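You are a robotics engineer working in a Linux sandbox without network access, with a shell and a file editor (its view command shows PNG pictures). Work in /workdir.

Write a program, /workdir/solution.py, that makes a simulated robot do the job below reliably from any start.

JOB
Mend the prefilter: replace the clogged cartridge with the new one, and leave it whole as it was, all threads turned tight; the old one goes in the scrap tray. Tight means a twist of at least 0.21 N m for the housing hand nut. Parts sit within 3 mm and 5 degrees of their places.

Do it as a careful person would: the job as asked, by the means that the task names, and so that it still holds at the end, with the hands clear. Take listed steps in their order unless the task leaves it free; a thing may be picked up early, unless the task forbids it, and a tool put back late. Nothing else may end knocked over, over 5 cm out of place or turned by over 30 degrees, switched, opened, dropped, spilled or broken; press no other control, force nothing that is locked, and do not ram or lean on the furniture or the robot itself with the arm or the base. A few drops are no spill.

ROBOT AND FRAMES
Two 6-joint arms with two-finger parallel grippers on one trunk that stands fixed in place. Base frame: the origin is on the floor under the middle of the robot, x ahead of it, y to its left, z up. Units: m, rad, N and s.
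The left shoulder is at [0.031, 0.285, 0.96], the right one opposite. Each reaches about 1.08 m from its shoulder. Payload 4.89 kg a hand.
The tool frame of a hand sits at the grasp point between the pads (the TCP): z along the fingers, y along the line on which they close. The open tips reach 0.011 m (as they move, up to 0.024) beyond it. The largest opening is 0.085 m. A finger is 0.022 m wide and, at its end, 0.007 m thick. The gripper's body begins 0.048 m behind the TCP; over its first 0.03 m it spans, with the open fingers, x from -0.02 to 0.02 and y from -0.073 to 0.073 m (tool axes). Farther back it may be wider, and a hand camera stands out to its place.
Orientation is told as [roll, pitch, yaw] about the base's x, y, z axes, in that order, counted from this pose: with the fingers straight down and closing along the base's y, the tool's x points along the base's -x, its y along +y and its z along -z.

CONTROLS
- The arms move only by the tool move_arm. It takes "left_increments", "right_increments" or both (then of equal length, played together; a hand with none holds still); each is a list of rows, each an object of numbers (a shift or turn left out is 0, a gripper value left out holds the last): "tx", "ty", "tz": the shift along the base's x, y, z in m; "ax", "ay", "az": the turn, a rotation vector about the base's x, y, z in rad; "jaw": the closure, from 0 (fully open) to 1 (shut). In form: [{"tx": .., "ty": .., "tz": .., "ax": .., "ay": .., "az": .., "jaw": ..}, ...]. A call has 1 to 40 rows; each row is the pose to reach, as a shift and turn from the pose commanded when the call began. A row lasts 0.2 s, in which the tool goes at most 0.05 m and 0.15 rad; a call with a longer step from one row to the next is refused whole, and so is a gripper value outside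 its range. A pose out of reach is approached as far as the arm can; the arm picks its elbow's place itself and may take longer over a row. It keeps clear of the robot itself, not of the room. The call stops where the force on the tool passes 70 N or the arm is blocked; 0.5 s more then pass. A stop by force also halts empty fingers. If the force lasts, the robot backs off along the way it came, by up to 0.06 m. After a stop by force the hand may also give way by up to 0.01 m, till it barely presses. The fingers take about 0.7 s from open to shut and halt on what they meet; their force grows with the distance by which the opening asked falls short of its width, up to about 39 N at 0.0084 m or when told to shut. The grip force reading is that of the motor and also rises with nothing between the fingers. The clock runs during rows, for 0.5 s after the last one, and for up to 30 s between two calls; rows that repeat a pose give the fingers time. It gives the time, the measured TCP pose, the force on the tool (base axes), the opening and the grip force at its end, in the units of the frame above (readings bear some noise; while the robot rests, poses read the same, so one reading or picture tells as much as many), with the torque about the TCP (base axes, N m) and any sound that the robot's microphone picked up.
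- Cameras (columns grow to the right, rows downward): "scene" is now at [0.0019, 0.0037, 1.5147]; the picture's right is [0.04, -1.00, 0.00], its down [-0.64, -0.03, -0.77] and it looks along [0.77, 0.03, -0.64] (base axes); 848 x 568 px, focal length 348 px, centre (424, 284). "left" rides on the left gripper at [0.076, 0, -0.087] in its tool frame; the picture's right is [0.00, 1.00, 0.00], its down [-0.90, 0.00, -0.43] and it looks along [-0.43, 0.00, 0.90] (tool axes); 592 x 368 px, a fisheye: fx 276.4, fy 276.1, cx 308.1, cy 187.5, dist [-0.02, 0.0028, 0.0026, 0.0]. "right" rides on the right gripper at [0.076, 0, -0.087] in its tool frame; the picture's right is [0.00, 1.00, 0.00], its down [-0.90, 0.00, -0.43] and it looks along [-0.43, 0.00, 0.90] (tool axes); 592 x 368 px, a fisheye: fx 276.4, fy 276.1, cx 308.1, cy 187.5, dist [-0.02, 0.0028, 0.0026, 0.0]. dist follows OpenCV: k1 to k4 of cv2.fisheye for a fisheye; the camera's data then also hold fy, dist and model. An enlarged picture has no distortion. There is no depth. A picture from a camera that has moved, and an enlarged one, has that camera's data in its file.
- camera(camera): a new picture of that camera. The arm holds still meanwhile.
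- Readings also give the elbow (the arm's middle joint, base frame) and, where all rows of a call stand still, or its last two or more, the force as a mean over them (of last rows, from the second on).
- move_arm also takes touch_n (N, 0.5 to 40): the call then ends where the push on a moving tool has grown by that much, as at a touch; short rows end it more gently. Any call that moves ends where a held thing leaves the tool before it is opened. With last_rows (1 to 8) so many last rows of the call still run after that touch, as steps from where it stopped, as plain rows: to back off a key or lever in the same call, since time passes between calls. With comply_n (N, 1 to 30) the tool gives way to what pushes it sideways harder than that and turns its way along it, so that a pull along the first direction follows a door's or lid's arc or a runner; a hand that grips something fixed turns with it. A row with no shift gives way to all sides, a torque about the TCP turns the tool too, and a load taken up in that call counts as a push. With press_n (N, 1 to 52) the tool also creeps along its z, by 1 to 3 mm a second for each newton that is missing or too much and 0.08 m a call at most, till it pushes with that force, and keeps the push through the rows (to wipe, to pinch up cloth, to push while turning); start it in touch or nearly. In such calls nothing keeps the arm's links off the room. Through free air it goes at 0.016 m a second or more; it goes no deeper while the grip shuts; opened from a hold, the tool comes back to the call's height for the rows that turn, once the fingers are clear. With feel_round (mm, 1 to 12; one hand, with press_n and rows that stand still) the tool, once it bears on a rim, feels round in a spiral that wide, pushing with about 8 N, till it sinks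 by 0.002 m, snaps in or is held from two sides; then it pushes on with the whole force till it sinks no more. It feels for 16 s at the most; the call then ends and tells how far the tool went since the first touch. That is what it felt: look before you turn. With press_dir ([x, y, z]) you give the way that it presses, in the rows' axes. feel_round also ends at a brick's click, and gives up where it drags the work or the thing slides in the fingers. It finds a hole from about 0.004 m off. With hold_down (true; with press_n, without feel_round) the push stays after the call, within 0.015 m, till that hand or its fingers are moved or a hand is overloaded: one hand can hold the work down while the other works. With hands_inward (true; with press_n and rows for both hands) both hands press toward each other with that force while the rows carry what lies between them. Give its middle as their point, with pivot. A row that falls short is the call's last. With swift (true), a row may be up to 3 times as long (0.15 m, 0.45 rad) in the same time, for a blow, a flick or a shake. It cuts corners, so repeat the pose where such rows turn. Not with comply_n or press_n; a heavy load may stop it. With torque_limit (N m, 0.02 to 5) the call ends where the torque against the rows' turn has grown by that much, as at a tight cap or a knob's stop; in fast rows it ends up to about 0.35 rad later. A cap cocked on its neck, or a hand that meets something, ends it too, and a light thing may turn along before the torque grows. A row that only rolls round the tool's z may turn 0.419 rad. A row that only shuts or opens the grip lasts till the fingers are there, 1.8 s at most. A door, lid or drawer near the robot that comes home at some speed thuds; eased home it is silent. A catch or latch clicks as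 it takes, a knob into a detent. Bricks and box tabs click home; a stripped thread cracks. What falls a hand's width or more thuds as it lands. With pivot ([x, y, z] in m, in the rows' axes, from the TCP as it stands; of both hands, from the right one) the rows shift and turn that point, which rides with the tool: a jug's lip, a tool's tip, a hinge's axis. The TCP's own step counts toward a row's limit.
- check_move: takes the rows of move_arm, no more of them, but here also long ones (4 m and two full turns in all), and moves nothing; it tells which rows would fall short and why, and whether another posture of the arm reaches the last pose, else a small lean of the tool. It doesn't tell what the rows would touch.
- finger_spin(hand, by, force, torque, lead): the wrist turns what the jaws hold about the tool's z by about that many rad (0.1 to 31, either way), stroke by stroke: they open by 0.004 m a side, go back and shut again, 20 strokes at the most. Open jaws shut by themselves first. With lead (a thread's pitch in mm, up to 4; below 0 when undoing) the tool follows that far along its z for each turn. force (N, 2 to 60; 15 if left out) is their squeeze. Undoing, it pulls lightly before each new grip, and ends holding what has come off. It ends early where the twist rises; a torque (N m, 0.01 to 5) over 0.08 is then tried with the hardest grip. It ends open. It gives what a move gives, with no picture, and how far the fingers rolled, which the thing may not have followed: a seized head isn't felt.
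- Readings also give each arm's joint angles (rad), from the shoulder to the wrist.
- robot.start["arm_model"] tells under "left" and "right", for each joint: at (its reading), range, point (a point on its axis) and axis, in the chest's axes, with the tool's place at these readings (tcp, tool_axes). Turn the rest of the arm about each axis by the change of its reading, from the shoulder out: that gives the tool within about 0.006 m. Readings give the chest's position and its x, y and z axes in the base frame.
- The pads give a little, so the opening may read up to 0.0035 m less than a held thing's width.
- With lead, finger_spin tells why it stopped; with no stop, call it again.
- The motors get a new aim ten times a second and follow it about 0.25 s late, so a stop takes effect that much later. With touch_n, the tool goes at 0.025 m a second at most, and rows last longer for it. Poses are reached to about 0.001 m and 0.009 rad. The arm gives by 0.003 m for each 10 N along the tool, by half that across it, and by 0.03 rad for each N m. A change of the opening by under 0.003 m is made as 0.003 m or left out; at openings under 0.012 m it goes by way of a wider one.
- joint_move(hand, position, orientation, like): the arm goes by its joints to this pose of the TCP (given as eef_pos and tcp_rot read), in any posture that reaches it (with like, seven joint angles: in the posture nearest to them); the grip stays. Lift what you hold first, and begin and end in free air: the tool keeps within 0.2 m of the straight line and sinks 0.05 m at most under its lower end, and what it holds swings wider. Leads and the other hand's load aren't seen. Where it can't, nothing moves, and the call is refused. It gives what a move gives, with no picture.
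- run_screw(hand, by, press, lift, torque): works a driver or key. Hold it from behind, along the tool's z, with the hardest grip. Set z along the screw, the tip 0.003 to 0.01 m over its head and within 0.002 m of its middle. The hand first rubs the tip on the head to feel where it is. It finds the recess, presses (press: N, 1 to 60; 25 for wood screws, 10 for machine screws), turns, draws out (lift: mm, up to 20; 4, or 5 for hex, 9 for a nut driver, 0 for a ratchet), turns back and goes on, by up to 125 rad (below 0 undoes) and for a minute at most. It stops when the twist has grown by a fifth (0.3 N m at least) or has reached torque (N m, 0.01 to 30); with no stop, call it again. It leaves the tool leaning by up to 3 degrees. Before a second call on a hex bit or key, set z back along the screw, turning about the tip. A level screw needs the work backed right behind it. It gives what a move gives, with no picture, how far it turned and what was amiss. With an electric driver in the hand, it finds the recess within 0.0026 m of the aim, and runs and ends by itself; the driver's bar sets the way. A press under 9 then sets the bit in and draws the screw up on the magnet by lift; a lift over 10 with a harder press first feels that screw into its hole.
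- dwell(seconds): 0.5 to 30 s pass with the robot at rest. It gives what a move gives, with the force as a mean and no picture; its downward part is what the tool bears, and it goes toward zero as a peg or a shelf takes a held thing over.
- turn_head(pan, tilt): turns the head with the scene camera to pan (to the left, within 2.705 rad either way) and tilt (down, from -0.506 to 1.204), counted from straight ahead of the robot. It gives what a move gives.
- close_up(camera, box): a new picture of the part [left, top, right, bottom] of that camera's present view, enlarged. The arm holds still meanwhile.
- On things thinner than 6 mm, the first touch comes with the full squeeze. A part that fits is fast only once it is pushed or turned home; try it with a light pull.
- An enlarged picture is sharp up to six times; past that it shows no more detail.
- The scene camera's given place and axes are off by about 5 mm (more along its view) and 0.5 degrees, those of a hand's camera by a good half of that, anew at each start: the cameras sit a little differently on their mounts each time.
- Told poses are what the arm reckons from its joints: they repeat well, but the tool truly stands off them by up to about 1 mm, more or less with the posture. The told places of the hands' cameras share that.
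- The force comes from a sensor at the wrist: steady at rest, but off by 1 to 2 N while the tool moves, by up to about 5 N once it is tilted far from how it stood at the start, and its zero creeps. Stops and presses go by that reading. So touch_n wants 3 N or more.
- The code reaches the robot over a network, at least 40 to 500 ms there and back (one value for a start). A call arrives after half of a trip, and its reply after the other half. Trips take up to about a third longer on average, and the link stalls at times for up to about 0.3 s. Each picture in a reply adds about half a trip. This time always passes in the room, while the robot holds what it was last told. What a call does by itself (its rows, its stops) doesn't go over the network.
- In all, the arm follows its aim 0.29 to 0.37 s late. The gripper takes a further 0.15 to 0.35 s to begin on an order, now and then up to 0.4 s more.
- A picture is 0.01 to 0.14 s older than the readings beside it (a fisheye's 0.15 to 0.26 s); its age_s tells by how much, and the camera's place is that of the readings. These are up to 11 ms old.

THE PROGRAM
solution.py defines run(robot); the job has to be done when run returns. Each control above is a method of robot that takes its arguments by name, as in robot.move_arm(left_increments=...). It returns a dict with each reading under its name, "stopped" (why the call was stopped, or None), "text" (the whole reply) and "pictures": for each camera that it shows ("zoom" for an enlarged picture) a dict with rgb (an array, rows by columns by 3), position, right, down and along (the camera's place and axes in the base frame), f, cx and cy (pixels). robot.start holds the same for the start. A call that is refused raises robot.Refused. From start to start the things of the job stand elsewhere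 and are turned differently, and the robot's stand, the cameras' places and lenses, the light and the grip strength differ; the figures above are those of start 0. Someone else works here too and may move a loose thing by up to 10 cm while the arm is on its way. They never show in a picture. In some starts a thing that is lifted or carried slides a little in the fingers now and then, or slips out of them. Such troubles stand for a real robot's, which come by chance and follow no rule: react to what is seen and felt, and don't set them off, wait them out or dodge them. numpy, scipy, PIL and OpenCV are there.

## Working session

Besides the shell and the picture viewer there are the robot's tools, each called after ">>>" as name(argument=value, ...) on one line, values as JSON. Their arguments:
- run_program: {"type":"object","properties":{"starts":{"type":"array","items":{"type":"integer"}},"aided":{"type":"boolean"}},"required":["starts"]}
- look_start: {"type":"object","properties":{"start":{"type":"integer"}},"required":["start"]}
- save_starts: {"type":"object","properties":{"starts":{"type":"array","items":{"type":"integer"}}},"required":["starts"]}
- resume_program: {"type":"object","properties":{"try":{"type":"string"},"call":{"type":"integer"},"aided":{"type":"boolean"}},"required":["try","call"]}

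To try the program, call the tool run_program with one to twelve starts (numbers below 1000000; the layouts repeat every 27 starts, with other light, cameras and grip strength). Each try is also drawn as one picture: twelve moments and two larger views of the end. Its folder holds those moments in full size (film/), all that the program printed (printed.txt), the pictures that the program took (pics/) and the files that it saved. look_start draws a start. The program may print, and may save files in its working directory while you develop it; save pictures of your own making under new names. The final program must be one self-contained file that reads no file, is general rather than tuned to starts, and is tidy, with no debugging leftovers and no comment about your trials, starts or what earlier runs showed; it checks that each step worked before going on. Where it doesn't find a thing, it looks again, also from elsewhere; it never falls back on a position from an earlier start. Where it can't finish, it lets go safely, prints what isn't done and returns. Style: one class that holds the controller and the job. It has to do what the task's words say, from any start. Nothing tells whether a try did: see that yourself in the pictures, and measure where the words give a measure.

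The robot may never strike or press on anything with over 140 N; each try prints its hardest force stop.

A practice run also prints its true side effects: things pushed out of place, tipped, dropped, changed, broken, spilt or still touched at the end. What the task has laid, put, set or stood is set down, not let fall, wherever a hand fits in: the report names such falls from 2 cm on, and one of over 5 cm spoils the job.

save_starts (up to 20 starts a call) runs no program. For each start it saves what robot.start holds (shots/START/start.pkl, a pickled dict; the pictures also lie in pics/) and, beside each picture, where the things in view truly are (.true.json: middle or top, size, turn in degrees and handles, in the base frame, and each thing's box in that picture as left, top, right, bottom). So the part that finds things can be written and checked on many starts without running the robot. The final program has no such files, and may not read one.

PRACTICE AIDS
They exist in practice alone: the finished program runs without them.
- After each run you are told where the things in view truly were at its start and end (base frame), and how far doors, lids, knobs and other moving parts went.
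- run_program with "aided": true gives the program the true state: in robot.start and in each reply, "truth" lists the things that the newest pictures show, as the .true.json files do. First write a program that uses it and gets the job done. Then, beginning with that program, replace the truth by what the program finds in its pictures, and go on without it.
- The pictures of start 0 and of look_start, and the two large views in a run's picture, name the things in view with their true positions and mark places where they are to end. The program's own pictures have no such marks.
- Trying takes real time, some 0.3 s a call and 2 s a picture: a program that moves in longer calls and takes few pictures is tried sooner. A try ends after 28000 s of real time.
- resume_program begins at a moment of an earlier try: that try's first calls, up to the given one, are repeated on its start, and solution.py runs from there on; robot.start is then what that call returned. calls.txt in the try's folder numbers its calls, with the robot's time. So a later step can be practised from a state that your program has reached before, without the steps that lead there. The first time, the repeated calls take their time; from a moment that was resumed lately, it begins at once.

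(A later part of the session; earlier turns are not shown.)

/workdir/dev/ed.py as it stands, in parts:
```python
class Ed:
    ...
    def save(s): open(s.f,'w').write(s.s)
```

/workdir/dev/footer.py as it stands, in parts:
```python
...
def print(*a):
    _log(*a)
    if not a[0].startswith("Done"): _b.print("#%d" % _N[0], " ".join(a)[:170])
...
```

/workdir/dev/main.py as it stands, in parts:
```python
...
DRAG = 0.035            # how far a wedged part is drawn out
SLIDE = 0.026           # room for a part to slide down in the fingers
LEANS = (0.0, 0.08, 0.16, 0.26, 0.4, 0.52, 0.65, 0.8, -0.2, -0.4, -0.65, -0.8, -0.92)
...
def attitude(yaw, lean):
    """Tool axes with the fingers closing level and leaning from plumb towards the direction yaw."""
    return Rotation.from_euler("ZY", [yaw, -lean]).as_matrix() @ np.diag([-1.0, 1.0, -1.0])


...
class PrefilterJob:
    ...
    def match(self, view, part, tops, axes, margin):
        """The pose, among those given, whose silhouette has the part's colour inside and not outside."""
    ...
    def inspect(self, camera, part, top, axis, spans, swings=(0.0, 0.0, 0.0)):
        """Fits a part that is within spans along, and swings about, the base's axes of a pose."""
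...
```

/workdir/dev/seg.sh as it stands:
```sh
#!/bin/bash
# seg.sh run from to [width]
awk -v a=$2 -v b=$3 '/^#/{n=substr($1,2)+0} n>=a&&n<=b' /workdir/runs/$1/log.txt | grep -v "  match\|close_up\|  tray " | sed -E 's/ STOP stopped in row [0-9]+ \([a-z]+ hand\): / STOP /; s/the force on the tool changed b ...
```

>>> run_program(starts=[135,136,137,138,139,141,142,143,144,145,146,147], aided=false)

```text
start 135: the program ran to its end; ended at 563 s after 246 calls; force stops 0; side effects: none; picture: runs/038_start135/film.png
truly, at the start (base frame, m): new cartridge middle [0.877, -0.168, 0.772], turned 56.0 degrees; filter housing middle [0.85, -0.01, 0.813], turned -90.0 degrees; housing hand nut middle [0.85, -0.01, 0.861], turned -90.0 degrees; scrap tray inside top [0.829, 0.178, 0.744], turned -6.0 degrees
truly, at the end (base frame, m): filter housing middle [0.85, -0.009, 0.813], turned -88.0 degrees; housing hand nut middle [0.85, -0.01, 0.861], turned 138.0 degrees; clogged cartridge middle [0.833, 0.181, 0.776], turned -79.0 degrees; scrap tray inside top [0.829, 0.178, 0.744], turned -6.0 degrees
#170 Could not yet put the housing back: the right camera does not find the housing where it should be

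start 136: the program ran to its end; ended at 574 s after 237 calls; force stops 0; side effects: none; picture: runs/038_start136/film.png
truly, at the start (base frame, m): new cartridge middle [0.739, 0.08, 0.772], turned -155.0 degrees; filter housing middle [0.8, -0.01, 0.813], turned -90.0 degrees; housing hand nut middle [0.8, -0.01, 0.861], turned -90.0 degrees; scrap tray inside top [0.806, 0.257, 0.744], turned 12.0 degrees; scrap tray middle [0.806, 0.257, 0.755], turned -78.0 degrees
truly, at the end (base frame, m): new cartridge middle [0.8, -0.01, 0.806], turned -166.0 degrees; filter housing middle [0.8, -0.009, 0.813], turned -90.0 degrees; housing hand nut middle [0.8, -0.01, 0.861], turned 105.0 degrees; clogged cartridge middle [0.808, 0.259, 0.776], turned -67.0 degrees; scrap tray inside top [0.806, 0.257, 0.744], turned 12.0 degrees

start 137: the program ran to its end; ended at 675 s after 349 calls; force stops 0; side effects: none; picture: runs/038_start137/film.png
truly, at the start (base frame, m): new cartridge middle [0.928, -0.109, 0.772], turned -105.0 degrees; filter housing middle [0.85, 0.09, 0.813], turned -90.0 degrees; housing hand nut middle [0.85, 0.09, 0.861], turned -90.0 degrees; scrap tray inside top [0.933, 0.272, 0.744], turned -4.0 degrees
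truly, at the end (base frame, m): new cartridge middle [0.85, 0.09, 0.806], turned -83.0 degrees; filter housing middle [0.851, 0.09, 0.813], turned -85.0 degrees; housing hand nut middle [0.85, 0.09, 0.861], turned -177.0 degrees; clogged cartridge middle [0.94, 0.274, 0.776], turned -75.0 degrees; scrap tray inside top [0.933, 0.272, 0.744], turned -4.0 degrees
#74 Could not yet undo the hand nut: the hand nut has slipped out of the fingers
#114 Could not yet take the housing off: the housing has slipped out of the fingers

start 138: the program ran to its end; ended at 646 s after 265 calls; force stops 0; side effects: none; picture: runs/038_start138/film.png
truly, at the start (base frame, m): new cartridge middle [0.747, -0.111, 0.772], turned -158.0 degrees; filter housing middle [0.85, -0.06, 0.813], turned -90.0 degrees; housing hand nut middle [0.85, -0.06, 0.861], turned -90.0 degrees; scrap tray inside top [0.853, 0.174, 0.744], turned 21.0 degrees
truly, at the end (base frame, m): new cartridge middle [0.85, -0.06, 0.806], turned -152.0 degrees; filter housing middle [0.851, -0.06, 0.813], turned -85.0 degrees; housing hand nut middle [0.85, -0.06, 0.861], turned 115.0 degrees; clogged cartridge middle [0.858, 0.173, 0.776], turned -73.0 degrees; scrap tray inside top [0.853, 0.174, 0.744], turned 21.0 degrees
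#181 Could not yet put the housing back: the housing has slipped out of the fingers

start 139: the program ran to its end; ended at 552 s after 237 calls; force stops 0; side effects: none; picture: runs/038_start139/film.png
truly, at the start (base frame, m): new cartridge middle [0.853, -0.268, 0.772], turned 123.0 degrees; filter housing middle [0.75, -0.06, 0.813], turned -90.0 degrees; housing hand nut middle [0.75, -0.06, 0.861], turned -90.0 degrees; scrap tray inside top [0.733, 0.195, 0.744], turned 37.0 degrees; scrap tray middle [0.733, 0.195, 0.755], turned -53.0 degrees
truly, at the end (base frame, m): new cartridge middle [0.75, -0.06, 0.806], turned 140.0 degrees; filter housing middle [0.75, -0.059, 0.813], turned -89.0 degrees; housing hand nut middle [0.75, -0.06, 0.861], turned 77.0 degrees; clogged cartridge middle [0.736, 0.194, 0.776], turned -74.0 degrees; scrap tray inside top [0.733, 0.195, 0.744], turned 37.0 degrees

start 141: the program ran to its end; ended at 656 s after 241 calls; force stops 0; side effects: none; picture: runs/038_start141/film.png
truly, at the start (base frame, m): new cartridge middle [0.635, -0.037, 0.772], turned 38.0 degrees; filter housing middle [0.75, -0.01, 0.813], turned -90.0 degrees; housing hand nut middle [0.75, -0.01, 0.861], turned -90.0 degrees; scrap tray inside top [0.748, 0.191, 0.744], turned -8.0 degrees; scrap tray middle [0.748, 0.191, 0.755], turned -98.0 degrees
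truly, at the end (base frame, m): new cartridge middle [0.75, -0.01, 0.806], turned 37.0 degrees; filter housing middle [0.75, -0.009, 0.813], turned -90.0 degrees; housing hand nut middle [0.75, -0.01, 0.861], turned 108.0 degrees; clogged cartridge middle [0.752, 0.194, 0.776], turned -72.0 degrees; scrap tray inside top [0.748, 0.191, 0.744], turned -8.0 degrees

start 142: the program ran to its end; ended at 618 s after 249 calls; force stops 0; side effects: none; picture: runs/038_start142/film.png
truly, at the start (base frame, m): new cartridge middle [0.768, -0.201, 0.772], turned -41.0 degrees; filter housing middle [0.75, -0.06, 0.813], turned -90.0 degrees; housing hand nut middle [0.75, -0.06, 0.861], turned -90.0 degrees; scrap tray inside top [0.743, 0.18, 0.744], turned -32.0 degrees
truly, at the end (base frame, m): new cartridge middle [0.75, -0.06, 0.806], turned -28.0 degrees; filter housing middle [0.75, -0.06, 0.813], turned -90.0 degrees; housing hand nut middle [0.75, -0.06, 0.861], turned 106.0 degrees; clogged cartridge middle [0.75, 0.181, 0.776], turned -73.0 degrees; scrap tray inside top [0.743, 0.18, 0.744], turned -32.0 degrees
#172 Could not yet put the housing back: the right camera does not find the housing where it should be

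start 143: the program ran to its end; ended at 591 s after 269 calls; force stops 0; side effects: none; picture: runs/038_start143/film.png
truly, at the start (base frame, m): new cartridge middle [0.716, -0.097, 0.772], turned 122.0 degrees; filter housing middle [0.8, 0.04, 0.813], turned -90.0 degrees; housing hand nut middle [0.8, 0.04, 0.861], turned -90.0 degrees; scrap tray inside top [0.831, 0.29, 0.744], turned 8.0 degrees
truly, at the end (base frame, m): new cartridge middle [0.8, 0.04, 0.806], turned 134.0 degrees; filter housing middle [0.801, 0.04, 0.813], turned -95.0 degrees; housing hand nut middle [0.8, 0.04, 0.861], turned 116.0 degrees; clogged cartridge middle [0.837, 0.294, 0.776], turned -72.0 degrees; scrap tray inside top [0.831, 0.29, 0.744], turned 8.0 degrees
#104 Could not yet take the housing off: the left hand meets something on its way down
#108 Could not yet put the housing down: the left hand meets something on its way down
#112 Could not yet put the housing down: the left hand meets something on its way down

start 144: the program ran to its end; ended at 640 s after 240 calls; force stops 0; side effects: none; picture: runs/038_start144/film.png
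truly, at the start (base frame, m): new cartridge middle [0.808, -0.11, 0.772], turned 34.0 degrees; filter housing middle [0.85, 0.04, 0.813], turned -90.0 degrees; housing hand nut middle [0.85, 0.04, 0.861], turned -90.0 degrees; scrap tray inside top [0.816, 0.192, 0.744], turned 16.0 degrees; scrap tray middle [0.816, 0.192, 0.755], turned -74.0 degrees
truly, at the end (base frame, m): new cartridge middle [0.85, 0.04, 0.806], turned 45.0 degrees; filter housing middle [0.851, 0.04, 0.813], turned -90.0 degrees; housing hand nut middle [0.85, 0.04, 0.861], turned 102.0 degrees; clogged cartridge middle [0.821, 0.191, 0.776], turned -78.0 degrees; scrap tray inside top [0.816, 0.192, 0.744], turned 16.0 degrees

start 145: the program ran to its end; ended at 543 s after 248 calls; force stops 0; side effects: none; picture: runs/038_start145/film.png
truly, at the start (base frame, m): new cartridge middle [0.713, -0.21, 0.772], turned 43.0 degrees; filter housing middle [0.8, -0.11, 0.813], turned -90.0 degrees; housing hand nut middle [0.8, -0.11, 0.861], turned -90.0 degrees; scrap tray inside top [0.782, 0.143, 0.744], turned -5.0 degrees
truly, at the end (base frame, m): new cartridge middle [0.8, -0.11, 0.806], turned 49.0 degrees; filter housing middle [0.8, -0.109, 0.813], turned -90.0 degrees; housing hand nut middle [0.8, -0.11, 0.861], turned 63.0 degrees; clogged cartridge middle [0.782, 0.145, 0.776], turned -73.0 degrees; scrap tray inside top [0.782, 0.143, 0.744], turned -5.0 degrees
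#196 Could not yet screw the hand nut tight: the right camera does not find the hand nut where it should be

start 146: the program ran to its end; ended at 750 s after 286 calls; force stops 0; side effects: none; picture: runs/038_start146/film.png
truly, at the start (base frame, m): new cartridge middle [0.725, -0.097, 0.772], turned 163.0 degrees; filter housing middle [0.8, 0.04, 0.813], turned -90.0 degrees; housing hand nut middle [0.8, 0.04, 0.861], turned -90.0 degrees; scrap tray inside top [0.76, 0.211, 0.744], turned 21.0 degrees; scrap tray middle [0.76, 0.211, 0.755], turned -69.0 degrees
truly, at the end (base frame, m): new cartridge middle [0.8, 0.04, 0.806], turned 171.0 degrees; filter housing middle [0.801, 0.04, 0.813], turned -95.0 degrees; housing hand nut middle [0.8, 0.04, 0.861], turned 64.0 degrees; clogged cartridge middle [0.764, 0.212, 0.776], turned -78.0 degrees; scrap tray inside top [0.76, 0.211, 0.744], turned 21.0 degrees
#76 Could not yet undo the hand nut: the hand nut has slipped out of the fingers
#228 Could not yet screw the hand nut tight: the left camera does not find the hand nut where it should be

start 147: the program ran to its end; ended at 570 s after 238 calls; force stops 0; side effects: none; picture: runs/038_start147/film.png
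truly, at the start (base frame, m): new cartridge middle [0.835, -0.255, 0.772], turned -156.0 degrees; filter housing middle [0.8, -0.06, 0.813], turned -90.0 degrees; housing hand nut middle [0.8, -0.06, 0.861], turned -90.0 degrees; scrap tray inside top [0.811, 0.125, 0.744], turned 19.0 degrees
truly, at the end (base frame, m): new cartridge middle [0.8, -0.06, 0.806], turned -138.0 degrees; filter housing middle [0.801, -0.06, 0.813], turned -85.0 degrees; housing hand nut middle [0.8, -0.06, 0.861], turned 138.0 degrees; clogged cartridge middle [0.816, 0.125, 0.776], turned -82.0 degrees; scrap tray inside top [0.811, 0.125, 0.744], turned 19.0 degrees
```

```bash
cd /workdir && for r in runs/038_*; do echo "$r done=$(grep -c '^Done' $r/log.txt) tight=$(grep -c 'rose to the torque' $r/log.txt) leant=$(grep -c -i 'leant' $r/log.txt) notdone=$(grep -c 'Not done' $r/log.txt) $(grep 'calibrate \(left\|right\)' $r/log.txt | sed 's/base.*//; s/ *calibrate //' | tr '\n' ' ')"; done; grep -h -i leant runs/038_*/log.txt | cut -c1-300 | head; bash dev/seg.sh 038_start143 80 135 200
```

```text
runs/038_start135 done=9 tight=2 leant=0 notdone=0 right [-5.08, 1.12, 2.83]  left [1.64, -3.01, 1.82]  left [1.02, -2.89, 2.67]  
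runs/038_start136 done=9 tight=2 leant=0 notdone=0 right [-0.11, 2.03, 2.01]  left [2.3, 3.24, -2.76]  left [2.53, 2.66, -2.41]  
runs/038_start137 done=9 tight=2 leant=0 notdone=0 left [1.32, -2.03, 0.01]  right [-2.52, -0.81, -0.42]  right [-2.94, -0.7, 0.12]  
runs/038_start138 done=9 tight=2 leant=0 notdone=0 right [-1.71, 1.29, 6.56]  left [-1.65, -0.64, 1.62]  left [-2.24, -0.76, 2.69]  
runs/038_start139 done=9 tight=2 leant=0 notdone=0 right [-0.62, -0.91, -3.24]  left [1.66, -1.13, -1.23]  left [0.87, -1.02, -0.14]  
runs/038_start141 done=9 tight=2 leant=0 notdone=0 right [2.66, 0.57, -7.11]  left [-2.0, 0.96, 0.38]  left [-2.74, 0.97, 1.73]  
runs/038_start142 done=9 tight=2 leant=0 notdone=0 right [2.58, 2.32, -1.36]  left [1.14, -0.71, 0.67]  left [0.47, -0.76, 1.53]  
runs/038_start143 done=9 tight=2 leant=0 notdone=0 left [-2.39, 2.05, -0.82]  right [0.06, 0.59, -0.63]  right [-0.15, 0.96, 0.14]  
runs/038_start144 done=9 tight=2 leant=0 notdone=0 left [-1.46, 0.15, 0.27]  right [1.3, 0.93, -2.45]  right [0.87, 1.0, -1.2]  
runs/038_start145 done=9 tight=2 leant=0 notdone=0 right [0.97, 1.23, 0.03]  left [-0.16, -2.59, -5.01]  left [-0.36, -2.42, -4.12]  
runs/038_start146 done=9 tight=2 leant=0 notdone=0 left [-0.11, -0.16, -1.76]  right [-1.36, -0.8, 2.51]  right [-1.57, -0.55, 2.95]  
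runs/038_start147 done=9 tight=2 leant=0 notdone=0 right [0.7, 2.46, 1.82]  left [-0.21, 0.51, -1.24]  left [-0.52, 0.55, -0.28]  
#80 184.2 park>set_down>feel_to L p[0.8481,0.1662,0.7669] r[-0.002,-0.002,-0.422] F[0.1,-0.3,1.3] Tz0.01 w0.0317 STOP touch
#81 185.5 set_down>release>set_jaws L p[0.8481,0.1662,0.7668] r[-0.002,-0.002,-0.421] F[-0.1,-0.3,0.5] Tz0.01 w0.0504
#82 187.1 stands_at>rise>go L p[0.8481,0.1662,0.7991] r[-0.002,-0.002,-0.422] F[-0.5,-0.3,-1.0] Tz-0.02 w0.0504
     fit hand nut [0.8481, 0.1664, 0.7589] axis [0.0, 0.0] q 0.84 moved [0.2, 0.5, -0.2] 
Done: undo the hand nut
#84 189.9 travel>rise>go L p[0.8479,0.1663,0.9232] r[-0.002,-0.002,-0.422] F[-0.3,-0.2,-1.0] Tz-0.02 w0.0504
#85 193.6 rest>travel>go L p[0.5098,0.3895,1.1199] r[0.0,0.0,0.005] F[0.1,0.0,-0.9] Tz-0.01 w0.0504
     fit housing [0.7999, 0.0399, 0.8522] axis [0.0, 0.0] q 0.79 moved [-0.0, -0.0, -19.9] 
     fit hand nut [0.8488, 0.1664, 0.7591] axis [0.0, 0.0] q 0.82 moved [3.9, 0.5, 0.0] 
     fit new cartridge [0.716, -0.0971, 0.8041] axis [0.0, 0.0] q 0.72 moved [-2.9, 1.0, 0.0] 
#90 197.3 approach>hover>set_jaws L p[0.5099,0.3895,1.12] r[0.0,0.0,0.005] F[-0.2,-0.1,-0.8] Tz-0.02 w0.0757
#91 201.5 hover>travel>go L p[0.7993,0.04,0.923] r[0.004,-0.002,-0.312] F[-0.4,0.4,-0.3] Tz0.0 w0.0757
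#92 203.0 hover>descend>feel_to L p[0.8,0.0403,0.908] r[0.004,-0.002,-0.312] F[-0.4,0.0,0.1] Tz0.01 w0.0757
     fit housing [0.7993, 0.0404, 0.8527] axis [0.0, 0.0] q 0.73 moved [-0.6, 0.6, 0.5] 
#94 205.1 take_off>approach>go L p[0.8001,0.0403,0.9081] r[0.004,-0.002,-0.312] F[-0.2,-0.1,-0.2] Tz0.01 w0.0757
#95 208.8 approach>descend>feel_to L p[0.7993,0.04,0.8408] r[0.004,-0.002,-0.312] F[-0.5,-0.2,-0.6] Tz0.01 w0.0757
     fit housing [0.7995, 0.0401, 0.8522] axis [0.0, 0.0] q 0.73 moved [0.2, -0.3, -0.5] 
#97 210.5 take_off>approach>go L p[0.7993,0.0403,0.84] r[-0.005,0.002,-0.321] F[-0.7,0.1,-0.1] Tz-0.01 w0.0757
#98 211.8 take_off>approach>go L p[0.8005,0.0402,0.8409] r[-0.005,0.002,-0.312] F[-0.3,-0.1,0.0] Tz-0.01 w0.0757
#99 213.2 take_off>approach>go L p[0.7992,0.0391,0.8398] r[0.007,-0.004,-0.313] F[-0.2,0.1,-0.3] Tz0.0 w0.0757
#100 215.4 take_off>lift>set_jaws L p[0.7993,0.0392,0.84] r[0.007,-0.004,-0.313] F[-0.2,0.1,0.1] Tz0.0 w0.0572
#101 216.9 take_off>lift>feel_to L p[0.7995,0.0391,0.8541] r[0.007,-0.004,-0.313] F[-0.4,0.1,-1.3] Tz-0.01 w0.0572
#102 219.9 lift>rise>go L p[0.7993,0.0393,0.9605] r[0.004,0.002,-0.312] F[-0.5,0.0,-1.8] Tz0.0 w0.0563
#103 223.5 carry>travel>go L p[0.7247,0.1602,0.9595] r[0.0,-0.011,-0.218] F[0.0,-0.5,-1.3] Tz-0.01 w0.0563
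#104 229.4 carry>descend>feel_to L p[0.7248,0.1602,0.8363] r[0.0,-0.011,-0.218] F[-0.2,-0.1,0.0] Tz0.0 w0.0563 STOP touch
Could not yet take the housing off: the left hand meets something on its way down
#105 232.8 put_away>rise>go L p[0.7248,0.1605,0.96] r[0.0,-0.011,-0.218] F[-0.5,0.0,-1.7] Tz-0.01 w0.0563
#107 234.4 carry>travel>go L p[0.725,0.1605,0.9597] r[-0.002,-0.002,-0.21] F[-0.3,0.3,-1.3] Tz-0.02 w0.0563
#108 240.3 carry>descend>feel_to L p[0.7241,0.1594,0.8362] r[-0.002,-0.002,-0.21] F[-0.6,0.1,1.0] Tz-0.01 w0.0563 STOP touch
Could not yet put the housing down: the left hand meets something on its way down
#109 243.7 put_away>rise>go L p[0.7241,0.1594,0.9594] r[-0.002,-0.002,-0.21] F[0.0,0.2,-1.3] Tz-0.01 w0.0563
#111 245.3 carry>travel>go L p[0.725,0.1602,0.9599] r[-0.002,-0.002,-0.21] F[-0.2,-0.3,-0.9] Tz-0.01 w0.0563
#112 251.3 carry>descend>feel_to L p[0.7249,0.1605,0.8361] r[-0.002,-0.002,-0.21] F[0.1,0.2,0.5] Tz-0.01 w0.0563 STOP touch
Could not yet put the housing down: the left hand meets something on its way down
#113 252.3 let_go>put_away>feel_to L p[0.7249,0.1605,0.836] r[-0.002,-0.002,-0.21] F[0.2,0.3,0.4] Tz-0.01 w0.0563 STOP touch
#114 253.9 let_go>set_jaws L p[0.7249,0.1605,0.8361] r[-0.002,-0.002,-0.21] F[-0.2,0.2,0.1] Tz-0.01 w0.0728
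#115 255.8 travel>rise>go L p[0.7248,0.1603,0.9234] r[-0.002,-0.002,-0.21] F[-0.5,0.2,-0.9] Tz-0.01 w0.0728
#116 259.2 rest>travel>go L p[0.5099,0.3897,1.1198] r[-0.004,0.0,-0.004] F[-0.1,-0.5,-0.5] Tz0.01 w0.0728
     fit housing [0.7289, 0.1592, 0.8181] axis [0.0, 0.0] q 0.83 moved [-5.0, -0.7, 0.0] 
     fit housing [0.7012, 0.1542, 0.7689] axis [-0.985, -0.173] q 0.43 moved [-44.8, -8.7, 0.0] 
     fit housing [0.7477, 0.1938, 0.7689] axis [-0.309, 0.951] q 0.33 moved [-19.1, 24.9, 0.0] 
     fit housing [0.7, 0.1543, 0.7689] axis [-0.984, -0.17] q 0.46 moved [-24.8, -2.6, 0.0] 
     fit housing [0.7292, 0.1594, 0.7401] axis [0.0, 0.0] q 0.57 moved [-4.7, -0.5, 0.0] 
     fit hand nut [0.8488, 0.1663, 0.7591] axis [0.0, 0.0] q 0.80 moved [3.9, 0.4, 0.0] 
     fit new cartridge [0.7159, -0.0971, 0.8041] axis [0.0, 0.0] q 0.72 moved [-3.0, 1.0, 0.0] 
Done: take the housing off
     fit clogged cartridge [0.7999, 0.0399, 0.8385] axis [0.0, 0.0] q 0.70 moved [-0.0, -0.0, -19.6] 
     fit hand nut [0.8488, 0.1664, 0.7591] axis [0.0, 0.0] q 0.80 moved [3.9, 0.5, 0.0] 
     fit housing [0.7289, 0.1593, 0.8181] axis [0.0, 0.0] q 0.82 moved [-2.0, -0.6, 0.0] 
     fit housing [0.7014, 0.1545, 0.7689] axis [-0.985, -0.172] q 0.42 moved [-44.4, -8.4, 0.0] 
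     fit housing [0.7477, 0.1939, 0.7689] axis [-0.283, 0.959] q 0.35 moved [-19.1, 25.1, 0.0] 
     fit housing [0.7004, 0.1542, 0.7689] axis [-0.983, -0.174] q 0.47 moved [-24.4, -2.6, 0.0] 
     fit housing [0.7294, 0.1594, 0.7401] axis [0.0, 0.0] q 0.57 moved [-1.5, -0.5, 0.0] 
     fit new cartridge [0.7161, -0.0971, 0.8041] axis [0.0, 0.0] q 0.71 moved [-2.8, 1.0, 0.0] 
#134 273.4 approach>hover>set_jaws L p[0.51,0.3896,1.1198] r[-0.004,0.0,-0.004] F[0.1,-0.1,-0.4] Tz0.01 w0.0616
#135 277.6 hover>travel>go L p[0.7992,0.0399,0.9225] r[0.002,-0.002,-0.307] F[-0.6,-0.1,-0.2] Tz-0.01 w0.0616
```

View /workdir/runs/038_start143/film.png

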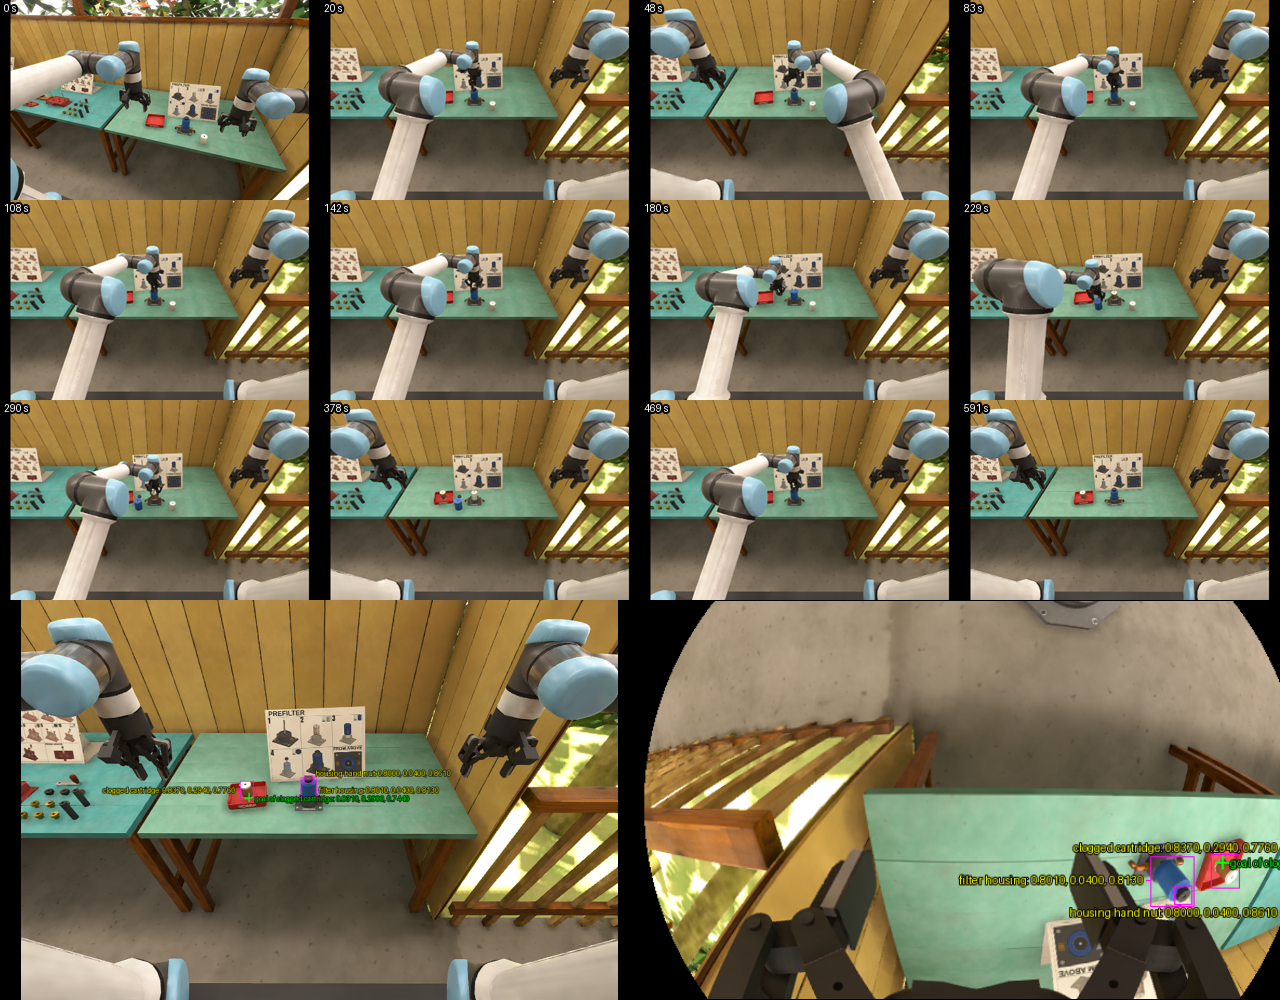

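```bash
cd /workdir && python3 - <<'EOF'
import glob,re
n=0
for f in sorted(glob.glob('runs/0{}_*/log.txt'.format('[13][018]'))):
    if f.split('/')[1][:3] not in('018','030','031','038'): continue
    L=open(f).read().split('\n')
    for i,l in enumerate(L):
        if 'inspect_hold' in l and 'close_up' in l:
            m=re.match(r'\s+fit (.*?) (\[.*?\]) axis (\[.*?\]) q (\S+) moved (\[.*?\])',L[i+1])
            if not m: continue
            n+=1
            mv=eval(m[5]); nominal=4.4 if m[1]=='hand nut' else 10.4
            if abs(mv[2]-nominal)>4 or float(m[4])<0.6 or max(map(abs,mv[:2]))>5: print(f.split('/')[1],l.split()[0],m[1],'q',m[4],'axis',m[3],'slid',round(nominal-mv[2],1),mv[:2])
print(n)
EOF
for r in 135 142 145 146; do echo == $r; grep -B6 "does not find" runs/038_start$r/log.txt | grep -v match | cut -c1-170;  grep -A14 "does not find" runs/038_start$r/log.txt | grep -E "fit" | head -2| cut -c1-170; done
```

```text
018_start100 #71 hand nut q 0.74 axis [0.004, -0.001] slid 5.6 [0.2, 0.1]
018_start100 #113 housing q 0.78 axis [0.024, -0.003] slid 10.5 [0.6, -0.2]
018_start100 #139 clogged cartridge q 0.77 axis [-0.004, -0.006] slid 10.7 [0.1, -0.2]
018_start100 #167 new cartridge q 0.71 axis [-0.008, -0.004] slid 10.8 [-0.6, 0.3]
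018_start100 #227 housing q 0.82 axis [-0.008, -0.002] slid 10.4 [0.1, 0.1]
018_start100 #252 hand nut q 0.76 axis [-0.001, -0.002] slid 6.1 [-0.6, 0.1]
018_start100 #255 hand nut q 0.82 axis [0.017, 0.001] slid 4.8 [0.1, -0.3]
018_start101 #75 hand nut q 0.73 axis [0.01, 0.002] slid 5.0 [0.6, -0.1]
018_start101 #100 housing q 0.81 axis [-0.012, 0.003] slid 10.5 [-0.2, -0.1]
018_start101 #126 clogged cartridge q 0.76 axis [-0.001, 0.002] slid 25.9 [1.2, 0.0]
018_start101 #155 new cartridge q 0.76 axis [0.003, -0.001] slid 10.7 [-0.3, -0.2]
018_start101 #182 housing q 0.77 axis [-0.004, -0.003] slid 11.0 [0.3, -0.2]
018_start101 #206 hand nut q 0.74 axis [-0.004, -0.001] slid 5.1 [0.4, -0.1]
018_start102 #72 hand nut q 0.79 axis [0.004, -0.002] slid 4.3 [0.3, -0.4]
018_start102 #97 housing q 0.80 axis [-0.003, -0.004] slid 11.1 [-0.1, 0.2]
018_start102 #123 clogged cartridge q 0.80 axis [-0.0, 0.007] slid 10.3 [0.4, 0.0]
018_start102 #152 new cartridge q 0.70 axis [0.0, -0.002] slid 10.6 [-0.0, 0.5]
018_start102 #187 housing q 0.78 axis [-0.007, 0.001] slid 10.6 [0.2, -0.2]
018_start102 #211 hand nut q 0.75 axis [0.002, -0.001] slid 5.1 [0.2, -0.1]
018_start103 #71 hand nut q 0.79 axis [0.004, -0.002] slid 4.2 [0.3, -0.1]
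018_start103 #96 housing q 0.82 axis [-0.005, 0.004] slid 10.5 [0.2, -0.2]
018_start103 #122 clogged cartridge q 0.77 axis [-0.017, -0.0] slid 10.8 [0.4, -0.2]
018_start103 #150 new cartridge q 0.63 axis [0.007, 0.004] slid 10.5 [-0.0, 0.2]
018_start103 #153 new cartridge q 0.65 axis [-0.001, 0.005] slid 10.4 [-0.2, -0.2]
018_start103 #180 housing q 0.71 axis [-0.007, -0.001] slid 10.2 [0.2, -0.3]
018_start103 #204 hand nut q 0.78 axis [0.003, 0.002] slid 4.6 [0.4, -0.4]
018_start104 #71 hand nut q 0.75 axis [0.017, -0.002] slid 4.6 [0.7, -0.0]
018_start104 #96 housing q 0.78 axis [0.011, -0.002] slid 10.4 [0.0, 0.2]
018_start104 #122 clogged cartridge q 0.83 axis [0.005, 0.001] slid 11.0 [1.1, 0.4]
018_start104 #150 new cartridge q 0.77 axis [0.008, -0.003] slid 10.5 [0.5, -0.0]
018_start104 #177 housing q 0.77 axis [0.009, -0.001] slid 10.3 [0.3, -0.3]
018_start104 #201 hand nut q 0.73 axis [0.01, -0.002] slid 5.3 [1.3, 0.2]
018_start105 #97 housing q 0.80 axis [-0.005, 0.002] slid 10.9 [-0.6, -0.2]
018_start105 #123 clogged cartridge q 0.76 axis [-0.008, -0.001] slid 10.6 [0.7, -0.1]
018_start105 #153 new cartridge q 0.70 axis [0.001, 0.003] slid 10.3 [-0.1, -0.2]
018_start105 #178 housing q 0.82 axis [-0.002, -0.001] slid 10.1 [-0.1, -0.2]
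018_start105 #202 hand nut q 0.72 axis [0.001, -0.003] slid 4.5 [0.3, 0.1]
018_start106 #73 hand nut q 0.78 axis [-0.004, 0.002] slid 4.1 [-0.2, 0.6]
018_start106 #98 housing q 0.81 axis [-0.008, 0.002] slid 10.8 [-0.2, -0.1]
018_start106 #131 clogged cartridge q 0.76 axis [-0.001, 0.002] slid 10.4 [-0.0, 0.1]
018_start106 #173 new cartridge q 0.73 axis [0.002, -0.001] slid 10.7 [-0.1, -0.3]
018_start106 #204 housing q 0.80 axis [-0.005, 0.004] slid 10.4 [0.2, 0.3]
018_start106 #228 hand nut q 0.69 axis [0.01, -0.003] slid 4.6 [0.2, 0.3]
018_start107 #73 hand nut q 0.82 axis [0.009, 0.004] slid 5.1 [0.7, 0.8]
018_start107 #98 housing q 0.78 axis [-0.003, -0.001] slid 11.2 [-0.4, 0.6]
018_start107 #125 clogged cartridge q 0.75 axis [-0.016, 0.004] slid 11.2 [0.3, 0.2]
018_start107 #154 new cartridge q 0.77 axis [-0.003, 0.001] slid 10.4 [0.3, 0.5]
018_start107 #181 housing q 0.81 axis [-0.004, 0.001] slid 10.1 [-0.4, 0.1]
018_start107 #205 hand nut q 0.77 axis [0.0, 0.002] slid 4.3 [-0.1, 0.2]
018_start108 #95 housing q 0.82 axis [-0.011, 0.006] slid 10.5 [-0.5, 0.2]
018_start108 #122 clogged cartridge q 0.80 axis [0.0, -0.002] slid 11.0 [1.3, -0.5]
018_start108 #152 new cartridge q 0.72 axis [-0.002, -0.004] slid 10.7 [0.1, -0.4]
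018_start108 #177 housing q 0.81 axis [-0.004, 0.003] slid 10.8 [-0.2, -0.3]
018_start108 #203 hand nut q 0.82 axis [0.001, 0.005] slid 4.5 [0.3, -0.1]
018_start109 #72 hand nut q 0.74 axis [-0.003, 0.001] slid 4.4 [0.5, -0.1]
018_start109 #97 housing q 0.80 axis [-0.007, 0.002] slid 10.7 [-0.5, -0.0]
018_start109 #123 clogged cartridge q 0.79 axis [-0.02, 0.005] slid 11.0 [0.1, -0.7]
018_start109 #177 new cartridge q 0.72 axis [0.002, 0.004] slid 10.3 [-0.1, -0.2]
018_start109 #202 housing q 0.79 axis [-0.003, -0.001] slid 10.6 [0.1, -0.5]
018_start109 #231 hand nut q 0.80 axis [-0.002, -0.006] slid 4.9 [0.3, -0.2]
018_start110 #73 hand nut q 0.78 axis [-0.0, -0.004] slid 4.4 [1.0, 0.0]
018_start110 #98 housing q 0.80 axis [-0.004, 0.001] slid 10.5 [-0.1, 0.1]
018_start110 #124 clogged cartridge q 0.76 axis [-0.001, -0.003] slid 10.2 [0.4, 0.0]
018_start110 #163 new cartridge q 0.76 axis [-0.008, -0.003] slid 10.2 [-0.7, 0.1]
018_start110 #188 housing q 0.71 axis [-0.008, 0.007] slid 10.5 [0.2, 0.0]
018_start110 #212 hand nut q 0.77 axis [0.008, -0.006] slid 5.8 [1.1, -0.1]
018_start111 #76 hand nut q 0.74 axis [0.016, 0.005] slid 4.6 [0.3, -0.2]
018_start111 #103 housing q 0.80 axis [-0.005, -0.0] slid 10.9 [-0.4, -0.2]
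018_start111 #129 clogged cartridge q 0.77 axis [0.007, 0.002] slid 10.4 [1.6, 0.4]
018_start111 #159 new cartridge q 0.72 axis [0.004, -0.004] slid 10.6 [0.3, -0.2]
018_start111 #184 housing q 0.77 axis [-0.011, -0.005] slid 10.5 [-0.0, 0.2]
018_start111 #209 hand nut q 0.78 axis [-0.0, 0.003] slid 4.6 [0.0, -0.1]
030_start118 #99 housing q 0.80 axis [-0.006, -0.001] slid 4.6 [-0.5, 0.1]
030_start120 #70 hand nut q 0.84 axis [0.003, -0.002] slid -4.7 [1.0, 0.4]
031_start125 #179 new cartridge q 0.39 axis [-0.027, -0.012] slid 4.3 [6.9, 3.1]
031_start125 #182 new cartridge q 0.39 axis [-0.026, -0.014] slid 4.2 [6.5, 3.0]
031_start128 #98 housing q 0.83 axis [0.004, 0.001] slid 16.0 [0.0, -0.2]
038_start137 #216 new cartridge q 0.73 axis [0.0, 0.0] slid 15.2 [1.3, 0.5]
038_start146 #141 clogged cartridge q 0.73 axis [-0.017, 0.002] slid 5.9 [0.1, -0.0]
038_start146 #207 housing q 0.78 axis [-0.0, 0.0] slid 6.3 [0.1, 0.3]
038_start147 #126 clogged cartridge q 0.79 axis [-0.014, 0.001] slid 15.9 [0.2, -0.7]
297
== 135
#167 339.2 approach>hover>set_jaws R p[0.5107,-0.3893,1.12] r[0.002,0.0,0.002] F[-0.1,0.3,-0.2] Tz-0.01 w0.0756
#168 342.9 hover>travel>go R p[0.8841,-0.3571,0.9249] r[-0.002,-0.084,-0.108] F[-0.1,0.2,0.1] Tz-0.01 w0.0756
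#169 346.5 hover>descend>feel_to R p[0.8844,-0.3573,0.8588] r[-0.002,-0.084,-0.108] F[0.0,0.1,0.8] Tz0.0 w0.0756
#170  inspect>close_look>look close_up {'camera': 'right','box': [204,77,414,281]}
     fit housing [0.889, -0.3469, 0.8199] axis [0.0, 0.0] q 0.09 moved [4.0, 10.4, 0.5] 
Could not yet put the housing back: the right camera does not find the housing where it should be
     fit housing [0.8093, -0.3619, 0.8194] axis [0.0, 0.0] q 0.85 moved [-1.9, -0.4, -0.0] 
     fit hand nut [0.8724, -0.2591, 0.7604] axis [0.0, 0.0] q 0.84 moved [4.2, -2.5, 0.0] 
== 142
#169 377.4 approach>hover>set_jaws R p[0.5105,-0.3899,1.1195] r[-0.002,0.005,0.003] F[-0.7,-0.1,0.0] Tz0.01 w0.0763
#170 381.4 hover>travel>go R p[0.8849,-0.3503,0.9226] r[-0.002,-0.005,-0.105] F[-0.7,-0.4,-0.2] Tz0.02 w0.0763
#171 385.1 hover>descend>feel_to R p[0.885,-0.3506,0.8585] r[-0.002,-0.005,-0.105] F[-0.4,0.1,0.7] Tz0.01 w0.0763
#172  inspect>close_look>look close_up {'camera': 'right','box': [205,88,411,288]}
     fit housing [0.9005, -0.3451, 0.8228] axis [0.0, 0.0] q 0.09 moved [15.3, 5.5, 4.7] 
Could not yet put the housing back: the right camera does not find the housing where it should be
     fit housing [0.811, -0.3466, 0.8181] axis [0.0, 0.0] q 0.79 moved [-1.8, 1.4, 0.0] 
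     fit hand nut [0.7858, -0.2998, 0.7591] axis [0.0, 0.0] q 0.82 moved [2.9, 0.3, 0.0] 
== 145
#193 373.0 approach>hover>set_jaws R p[0.5099,-0.39,1.1201] r[0.0,0.002,0.003] F[0.0,0.6,0.1] Tz-0.02 w0.0508
#194 376.8 hover>travel>go R p[0.8709,-0.2407,0.9239] r[0.002,-0.003,0.098] F[0.4,0.4,0.3] Tz-0.02 w0.0508
#195 382.7 hover>descend>feel_to R p[0.8711,-0.2401,0.8001] r[0.002,-0.003,0.098] F[-0.7,0.7,1.2] Tz-0.01 w0.0508
#196  inspect>close_look>look close_up {'camera': 'right','box': [225,127,383,271]}
     fit hand nut [0.8675, -0.2368, 0.7594] axis [0.0, 0.0] q 0.16 moved [-3.1, 3.6, -0.5] 
Could not yet screw the hand nut tight: the right camera does not find the hand nut where it should be
     fit hand nut [0.7899, -0.2188, 0.7599] axis [0.0, 0.0] q 0.84 moved [4.7, -1.3, -0.0] 
     fit clogged cartridge [0.7787, 0.1449, 0.8089] axis [0.0, 0.0] q 0.80 moved [-3.4, -0.6, 0.0] 
== 146
#225 537.9 approach>hover>set_jaws L p[0.5097,0.3899,1.1201] r[0.004,0.003,0.005] F[0.9,-1.0,0.2] Tz0.0 w0.0508
#226 542.2 hover>travel>go L p[0.9438,0.4055,0.9227] r[-0.002,0.002,0.096] F[0.1,-0.6,0.4] Tz0.01 w0.0508
#227 548.5 hover>descend>feel_to L p[0.9433,0.4045,0.7991] r[-0.002,0.002,0.096] F[0.6,-0.9,0.6] Tz0.02 w0.0508
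#228  inspect>close_look>look close_up {'camera': 'left','box': [228,128,385,272]}
     fit hand nut [0.9406, 0.4071, 0.7594] axis [0.0, 0.0] q 0.16 moved [-3.0, 2.0, 0.5] 
Could not yet screw the hand nut tight: the left camera does not find the hand nut where it should be
     fit hand nut [0.8782, 0.3825, 0.7589] axis [0.0, 0.0] q 0.84 moved [3.1, 0.3, -0.0] 
     fit hand nut [0.869, 0.3785, 0.7591] axis [-0.597, -0.26] q 0.50 moved [-3.1, -0.7, -0.0] 
```

```bash
cd /workdir && sed -i 's/^SLIDE = 0.026           # room for a part to slide down in the fingers/SLIDE = 0.034           # the farthest a part can slide down and stay in the fingers/' dev/main.py && grep -n "SLIDE" dev/main.py | cut -c1-150; bash dev/seg.sh 031_start125 168 190 190; python3 - <<'EOF'
import glob
from PIL import Image
run='031_start125'
L=[l for l in open('/workdir/runs/%s/log.txt'%run) if l.startswith('#') and ' close_up ' in l]
P=sorted(glob.glob('/workdir/runs/%s/pics/*_zoom.png'%run),key=lambda p:int(p.split('/')[-1].split('_')[0]))
d={l.split()[0]:p for l,p in zip(L,P)}
ims=[Image.open(d[k]).convert('RGB').resize((500,500)) for k in ('#179','#182')]
o=Image.new('RGB',(1000,500)); [o.paste(i,(500*k,0)) for k,i in enumerate(ims)]; o.save('/workdir/v/a.png'); print(d['#179'])
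EOF
```

```text
58:SLIDE = 0.034           # the farthest a part can slide down and stay in the fingers
241:        lowest = min(extent(held[1], frame @ held[2], frame @ held[3])[0] - SLIDE, -0.045) if held else -0.055
306:            high = np.r_[position[:2], self.base[2] + ROD_TIP + max(PARTS[part]["height"], 0.04) + SLIDE - 0.008]
628:        slide = min(SLIDE, PARTS[part]["body"])
1010:        self.carry(floor + rest_height(part, tilt) * UP, SLIDE, tilt)
1061:        self.carry(top, gap + SLIDE - 0.012)
#168 336.4 approach>travel>go R p[0.9055,-0.0778,0.9223] r[0.005,-0.258,0.206] F[-0.4,-0.2,-0.5] Tz0.0 w0.0612
#169 340.4 approach>descend>feel_to R p[0.9061,-0.0772,0.8436] r[0.005,-0.258,0.206] F[-0.6,0.2,-0.1] Tz0.0 w0.0612
     fit new cartridge [0.9084, -0.0769, 0.8026] axis [0.0, 0.0] q 0.78 moved [0.7, 0.2, -1.0] 
#171 342.7 put_on>approach>go R p[0.9061,-0.0771,0.8438] r[-0.007,-0.265,0.208] F[-0.3,0.6,-0.1] Tz-0.02 w0.0612
#172 345.7 approach>descend>feel_to R p[0.9071,-0.0774,0.7925] r[-0.007,-0.265,0.208] F[-1.0,0.2,0.0] Tz0.0 w0.0612
     fit new cartridge [0.9085, -0.077, 0.8029] axis [0.0, 0.0] q 0.78 moved [0.1, -0.1, 0.3] 
#174 347.5 put_on>approach>go R p[0.9061,-0.0777,0.7925] r[0.005,-0.258,0.215] F[-0.2,-0.2,-0.8] Tz0.03 w0.0612
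#175 349.7 put_on>lift>set_jaws R p[0.9062,-0.0778,0.7926] r[0.003,-0.258,0.215] F[-0.5,-0.2,-0.6] Tz0.01 w0.0423
#176 351.2 put_on>lift>feel_to R p[0.9058,-0.0778,0.8068] r[0.003,-0.258,0.215] F[-0.2,0.0,-1.4] Tz-0.01 w0.0423
#177 354.8 lift>rise>go R p[0.9063,-0.0779,0.9472] r[0.003,-0.258,0.215] F[-0.8,0.2,-1.3] Tz-0.01 w0.0423
#178 358.1 carry>travel>go R p[0.847,0.0378,0.9474] r[0.0,-0.258,0.419] F[-0.9,-0.1,-1.1] Tz0.0 w0.0423
     fit new cartridge [0.8561, 0.0419, 0.9535] axis [-0.027, -0.012] q 0.39 moved [6.9, 3.1, 6.1] 
#180 360.9 slide_on>line_up>go R p[0.8483,0.0376,0.9337] r[0.0,-0.258,0.419] F[-0.9,-0.5,-1.4] Tz0.01 w0.0423
#181 365.0 put_on>slide_on>feel_to R p[0.8478,0.0373,0.8617] r[0.002,-0.258,0.419] F[-0.2,0.9,-1.2] Tz0.01 w0.0423 STOP touch
     fit new cartridge [0.8566, 0.0413, 0.8679] axis [-0.026, -0.014] q 0.39 moved [6.5, 3.0, 6.2] 
#183 367.7 slide_on>line_up>go R p[0.8476,0.0377,0.865] r[0.0,-0.258,0.419] F[-0.6,-0.1,-1.2] Tz-0.02 w0.0423
#184 370.0 put_on>slide_on>feel_to R p[0.8474,0.0386,0.8333] r[0.004,-0.262,0.419] F[-0.8,0.2,-1.7] Tz-0.03 w0.042 STOP touch
#185 387.8 put_on>slide_on R p[0.8472,0.0388,0.8265] r[-0.001,-0.267,0.454] F[6.1,2.7,5.1] Tz-0.02 w0.0417 ['the right tool went since the first touch: [-0.0004,0.0001,-0.0001]']
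#186 388.9 put_on>slide_on>feel_to R p[0.8472,0.0389,0.8265] r[-0.003,-0.267,0.454] F[5.1,2.3,14.9] Tz-0.02 w0.0417
#187 391.1 slide_on>release>set_jaws R p[0.8472,0.0388,0.8265] r[-0.003,-0.267,0.454] F[-0.6,-0.1,-0.2] Tz-0.02 w0.0621
#188 393.1 stands_at>rise>go R p[0.8445,0.0378,0.8967] r[0.002,-0.258,0.454] F[-0.3,-0.3,-0.6] Tz0.01 w0.0621
     fit new cartridge [0.8496, 0.038, 0.8373] axis [0.0, 0.0] q 0.72 moved [-0.2, -0.4, -0.3] 
Done: fit the new cartridge
#190 395.3 travel>rise>go R p[0.8447,0.0377,0.9224] r[0.002,-0.258,0.454] F[-1.3,-0.2,-1.0] Tz-0.02 w0.0621
/workdir/runs/031_start125/pics/216_zoom.png
```

View /workdir/v/a.png

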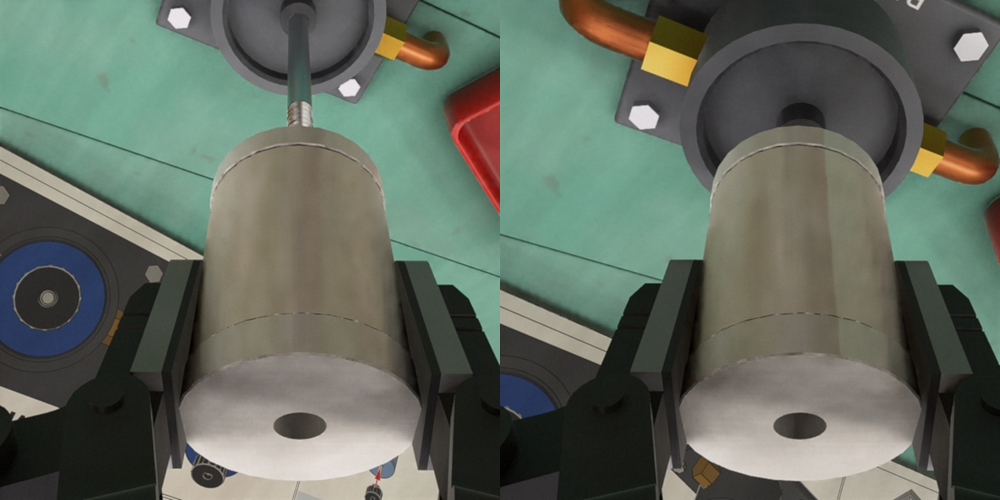

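```bash
cd /workdir && cat > dev/t_hold.py <<'EOF'
import sys,json,re,numpy as np,time
from PIL import Image
from scipy.spatial.transform import Rotation
sys.path.insert(0,'dev')
import main as M
def load(p):
    v=json.load(open(p+'.json')); v={k:(np.array(x) if isinstance(x,list) and k!='dist' else x) for k,x in v.items()}
    v['rgb']=np.array(Image.open(p+'.png').convert('RGB')); return v
L=open('runs/031_start125/log.txt').read()
print(re.findall(r'calibrate \w+ \[.*',L))
err=np.array(eval(re.findall(r'calibrate right (\[.*?\])',L)[-1]))*1e-3
J=M.PrefilterJob.__new__(M.PrefilterJob); J.base=np.array(eval(re.findall(r'base (\[.*?\])',L)[-1]))
pos=np.array([0.847,0.0378,0.9474]); fr=Rotation.from_euler('xyz',[0.0,-0.258,0.419]).as_matrix()@M.attitude(0,0)
v=load('runs/031_start125/pics/216_zoom'); v['position']=v['position']-fr@err
J.close_look=lambda *a:v
top=pos+np.array([0.002,0.001,0.0103])
t,a,q=J.inspect('right',M.NEW,top,M.UP,(0.006,0.006,0.006))
print('free',t.round(4),q,'in tool',(fr.T@(t-pos)*1e3).round(1),'expected',(fr.T@(top-pos)*1e3).round(1))
EOF
python3 dev/t_hold.py
```

```text
['calibrate left [-1.21, 3.07, 2.36] base [0.8498, 0.0384, 0.7396]', 'calibrate scene [-2.41, -0.93, 12.94] base [0.8498, 0.0384, 0.7396]', 'calibrate right [-1.21, 5.07, -0.91] base [0.8498, 0.0384, 0.7396]']
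free [0.8501 0.0368 0.9578] 0.7556238938248419 in tool [-4.9 -2.2 -9.4] expected [-4.8  0.1 -9.4]
```

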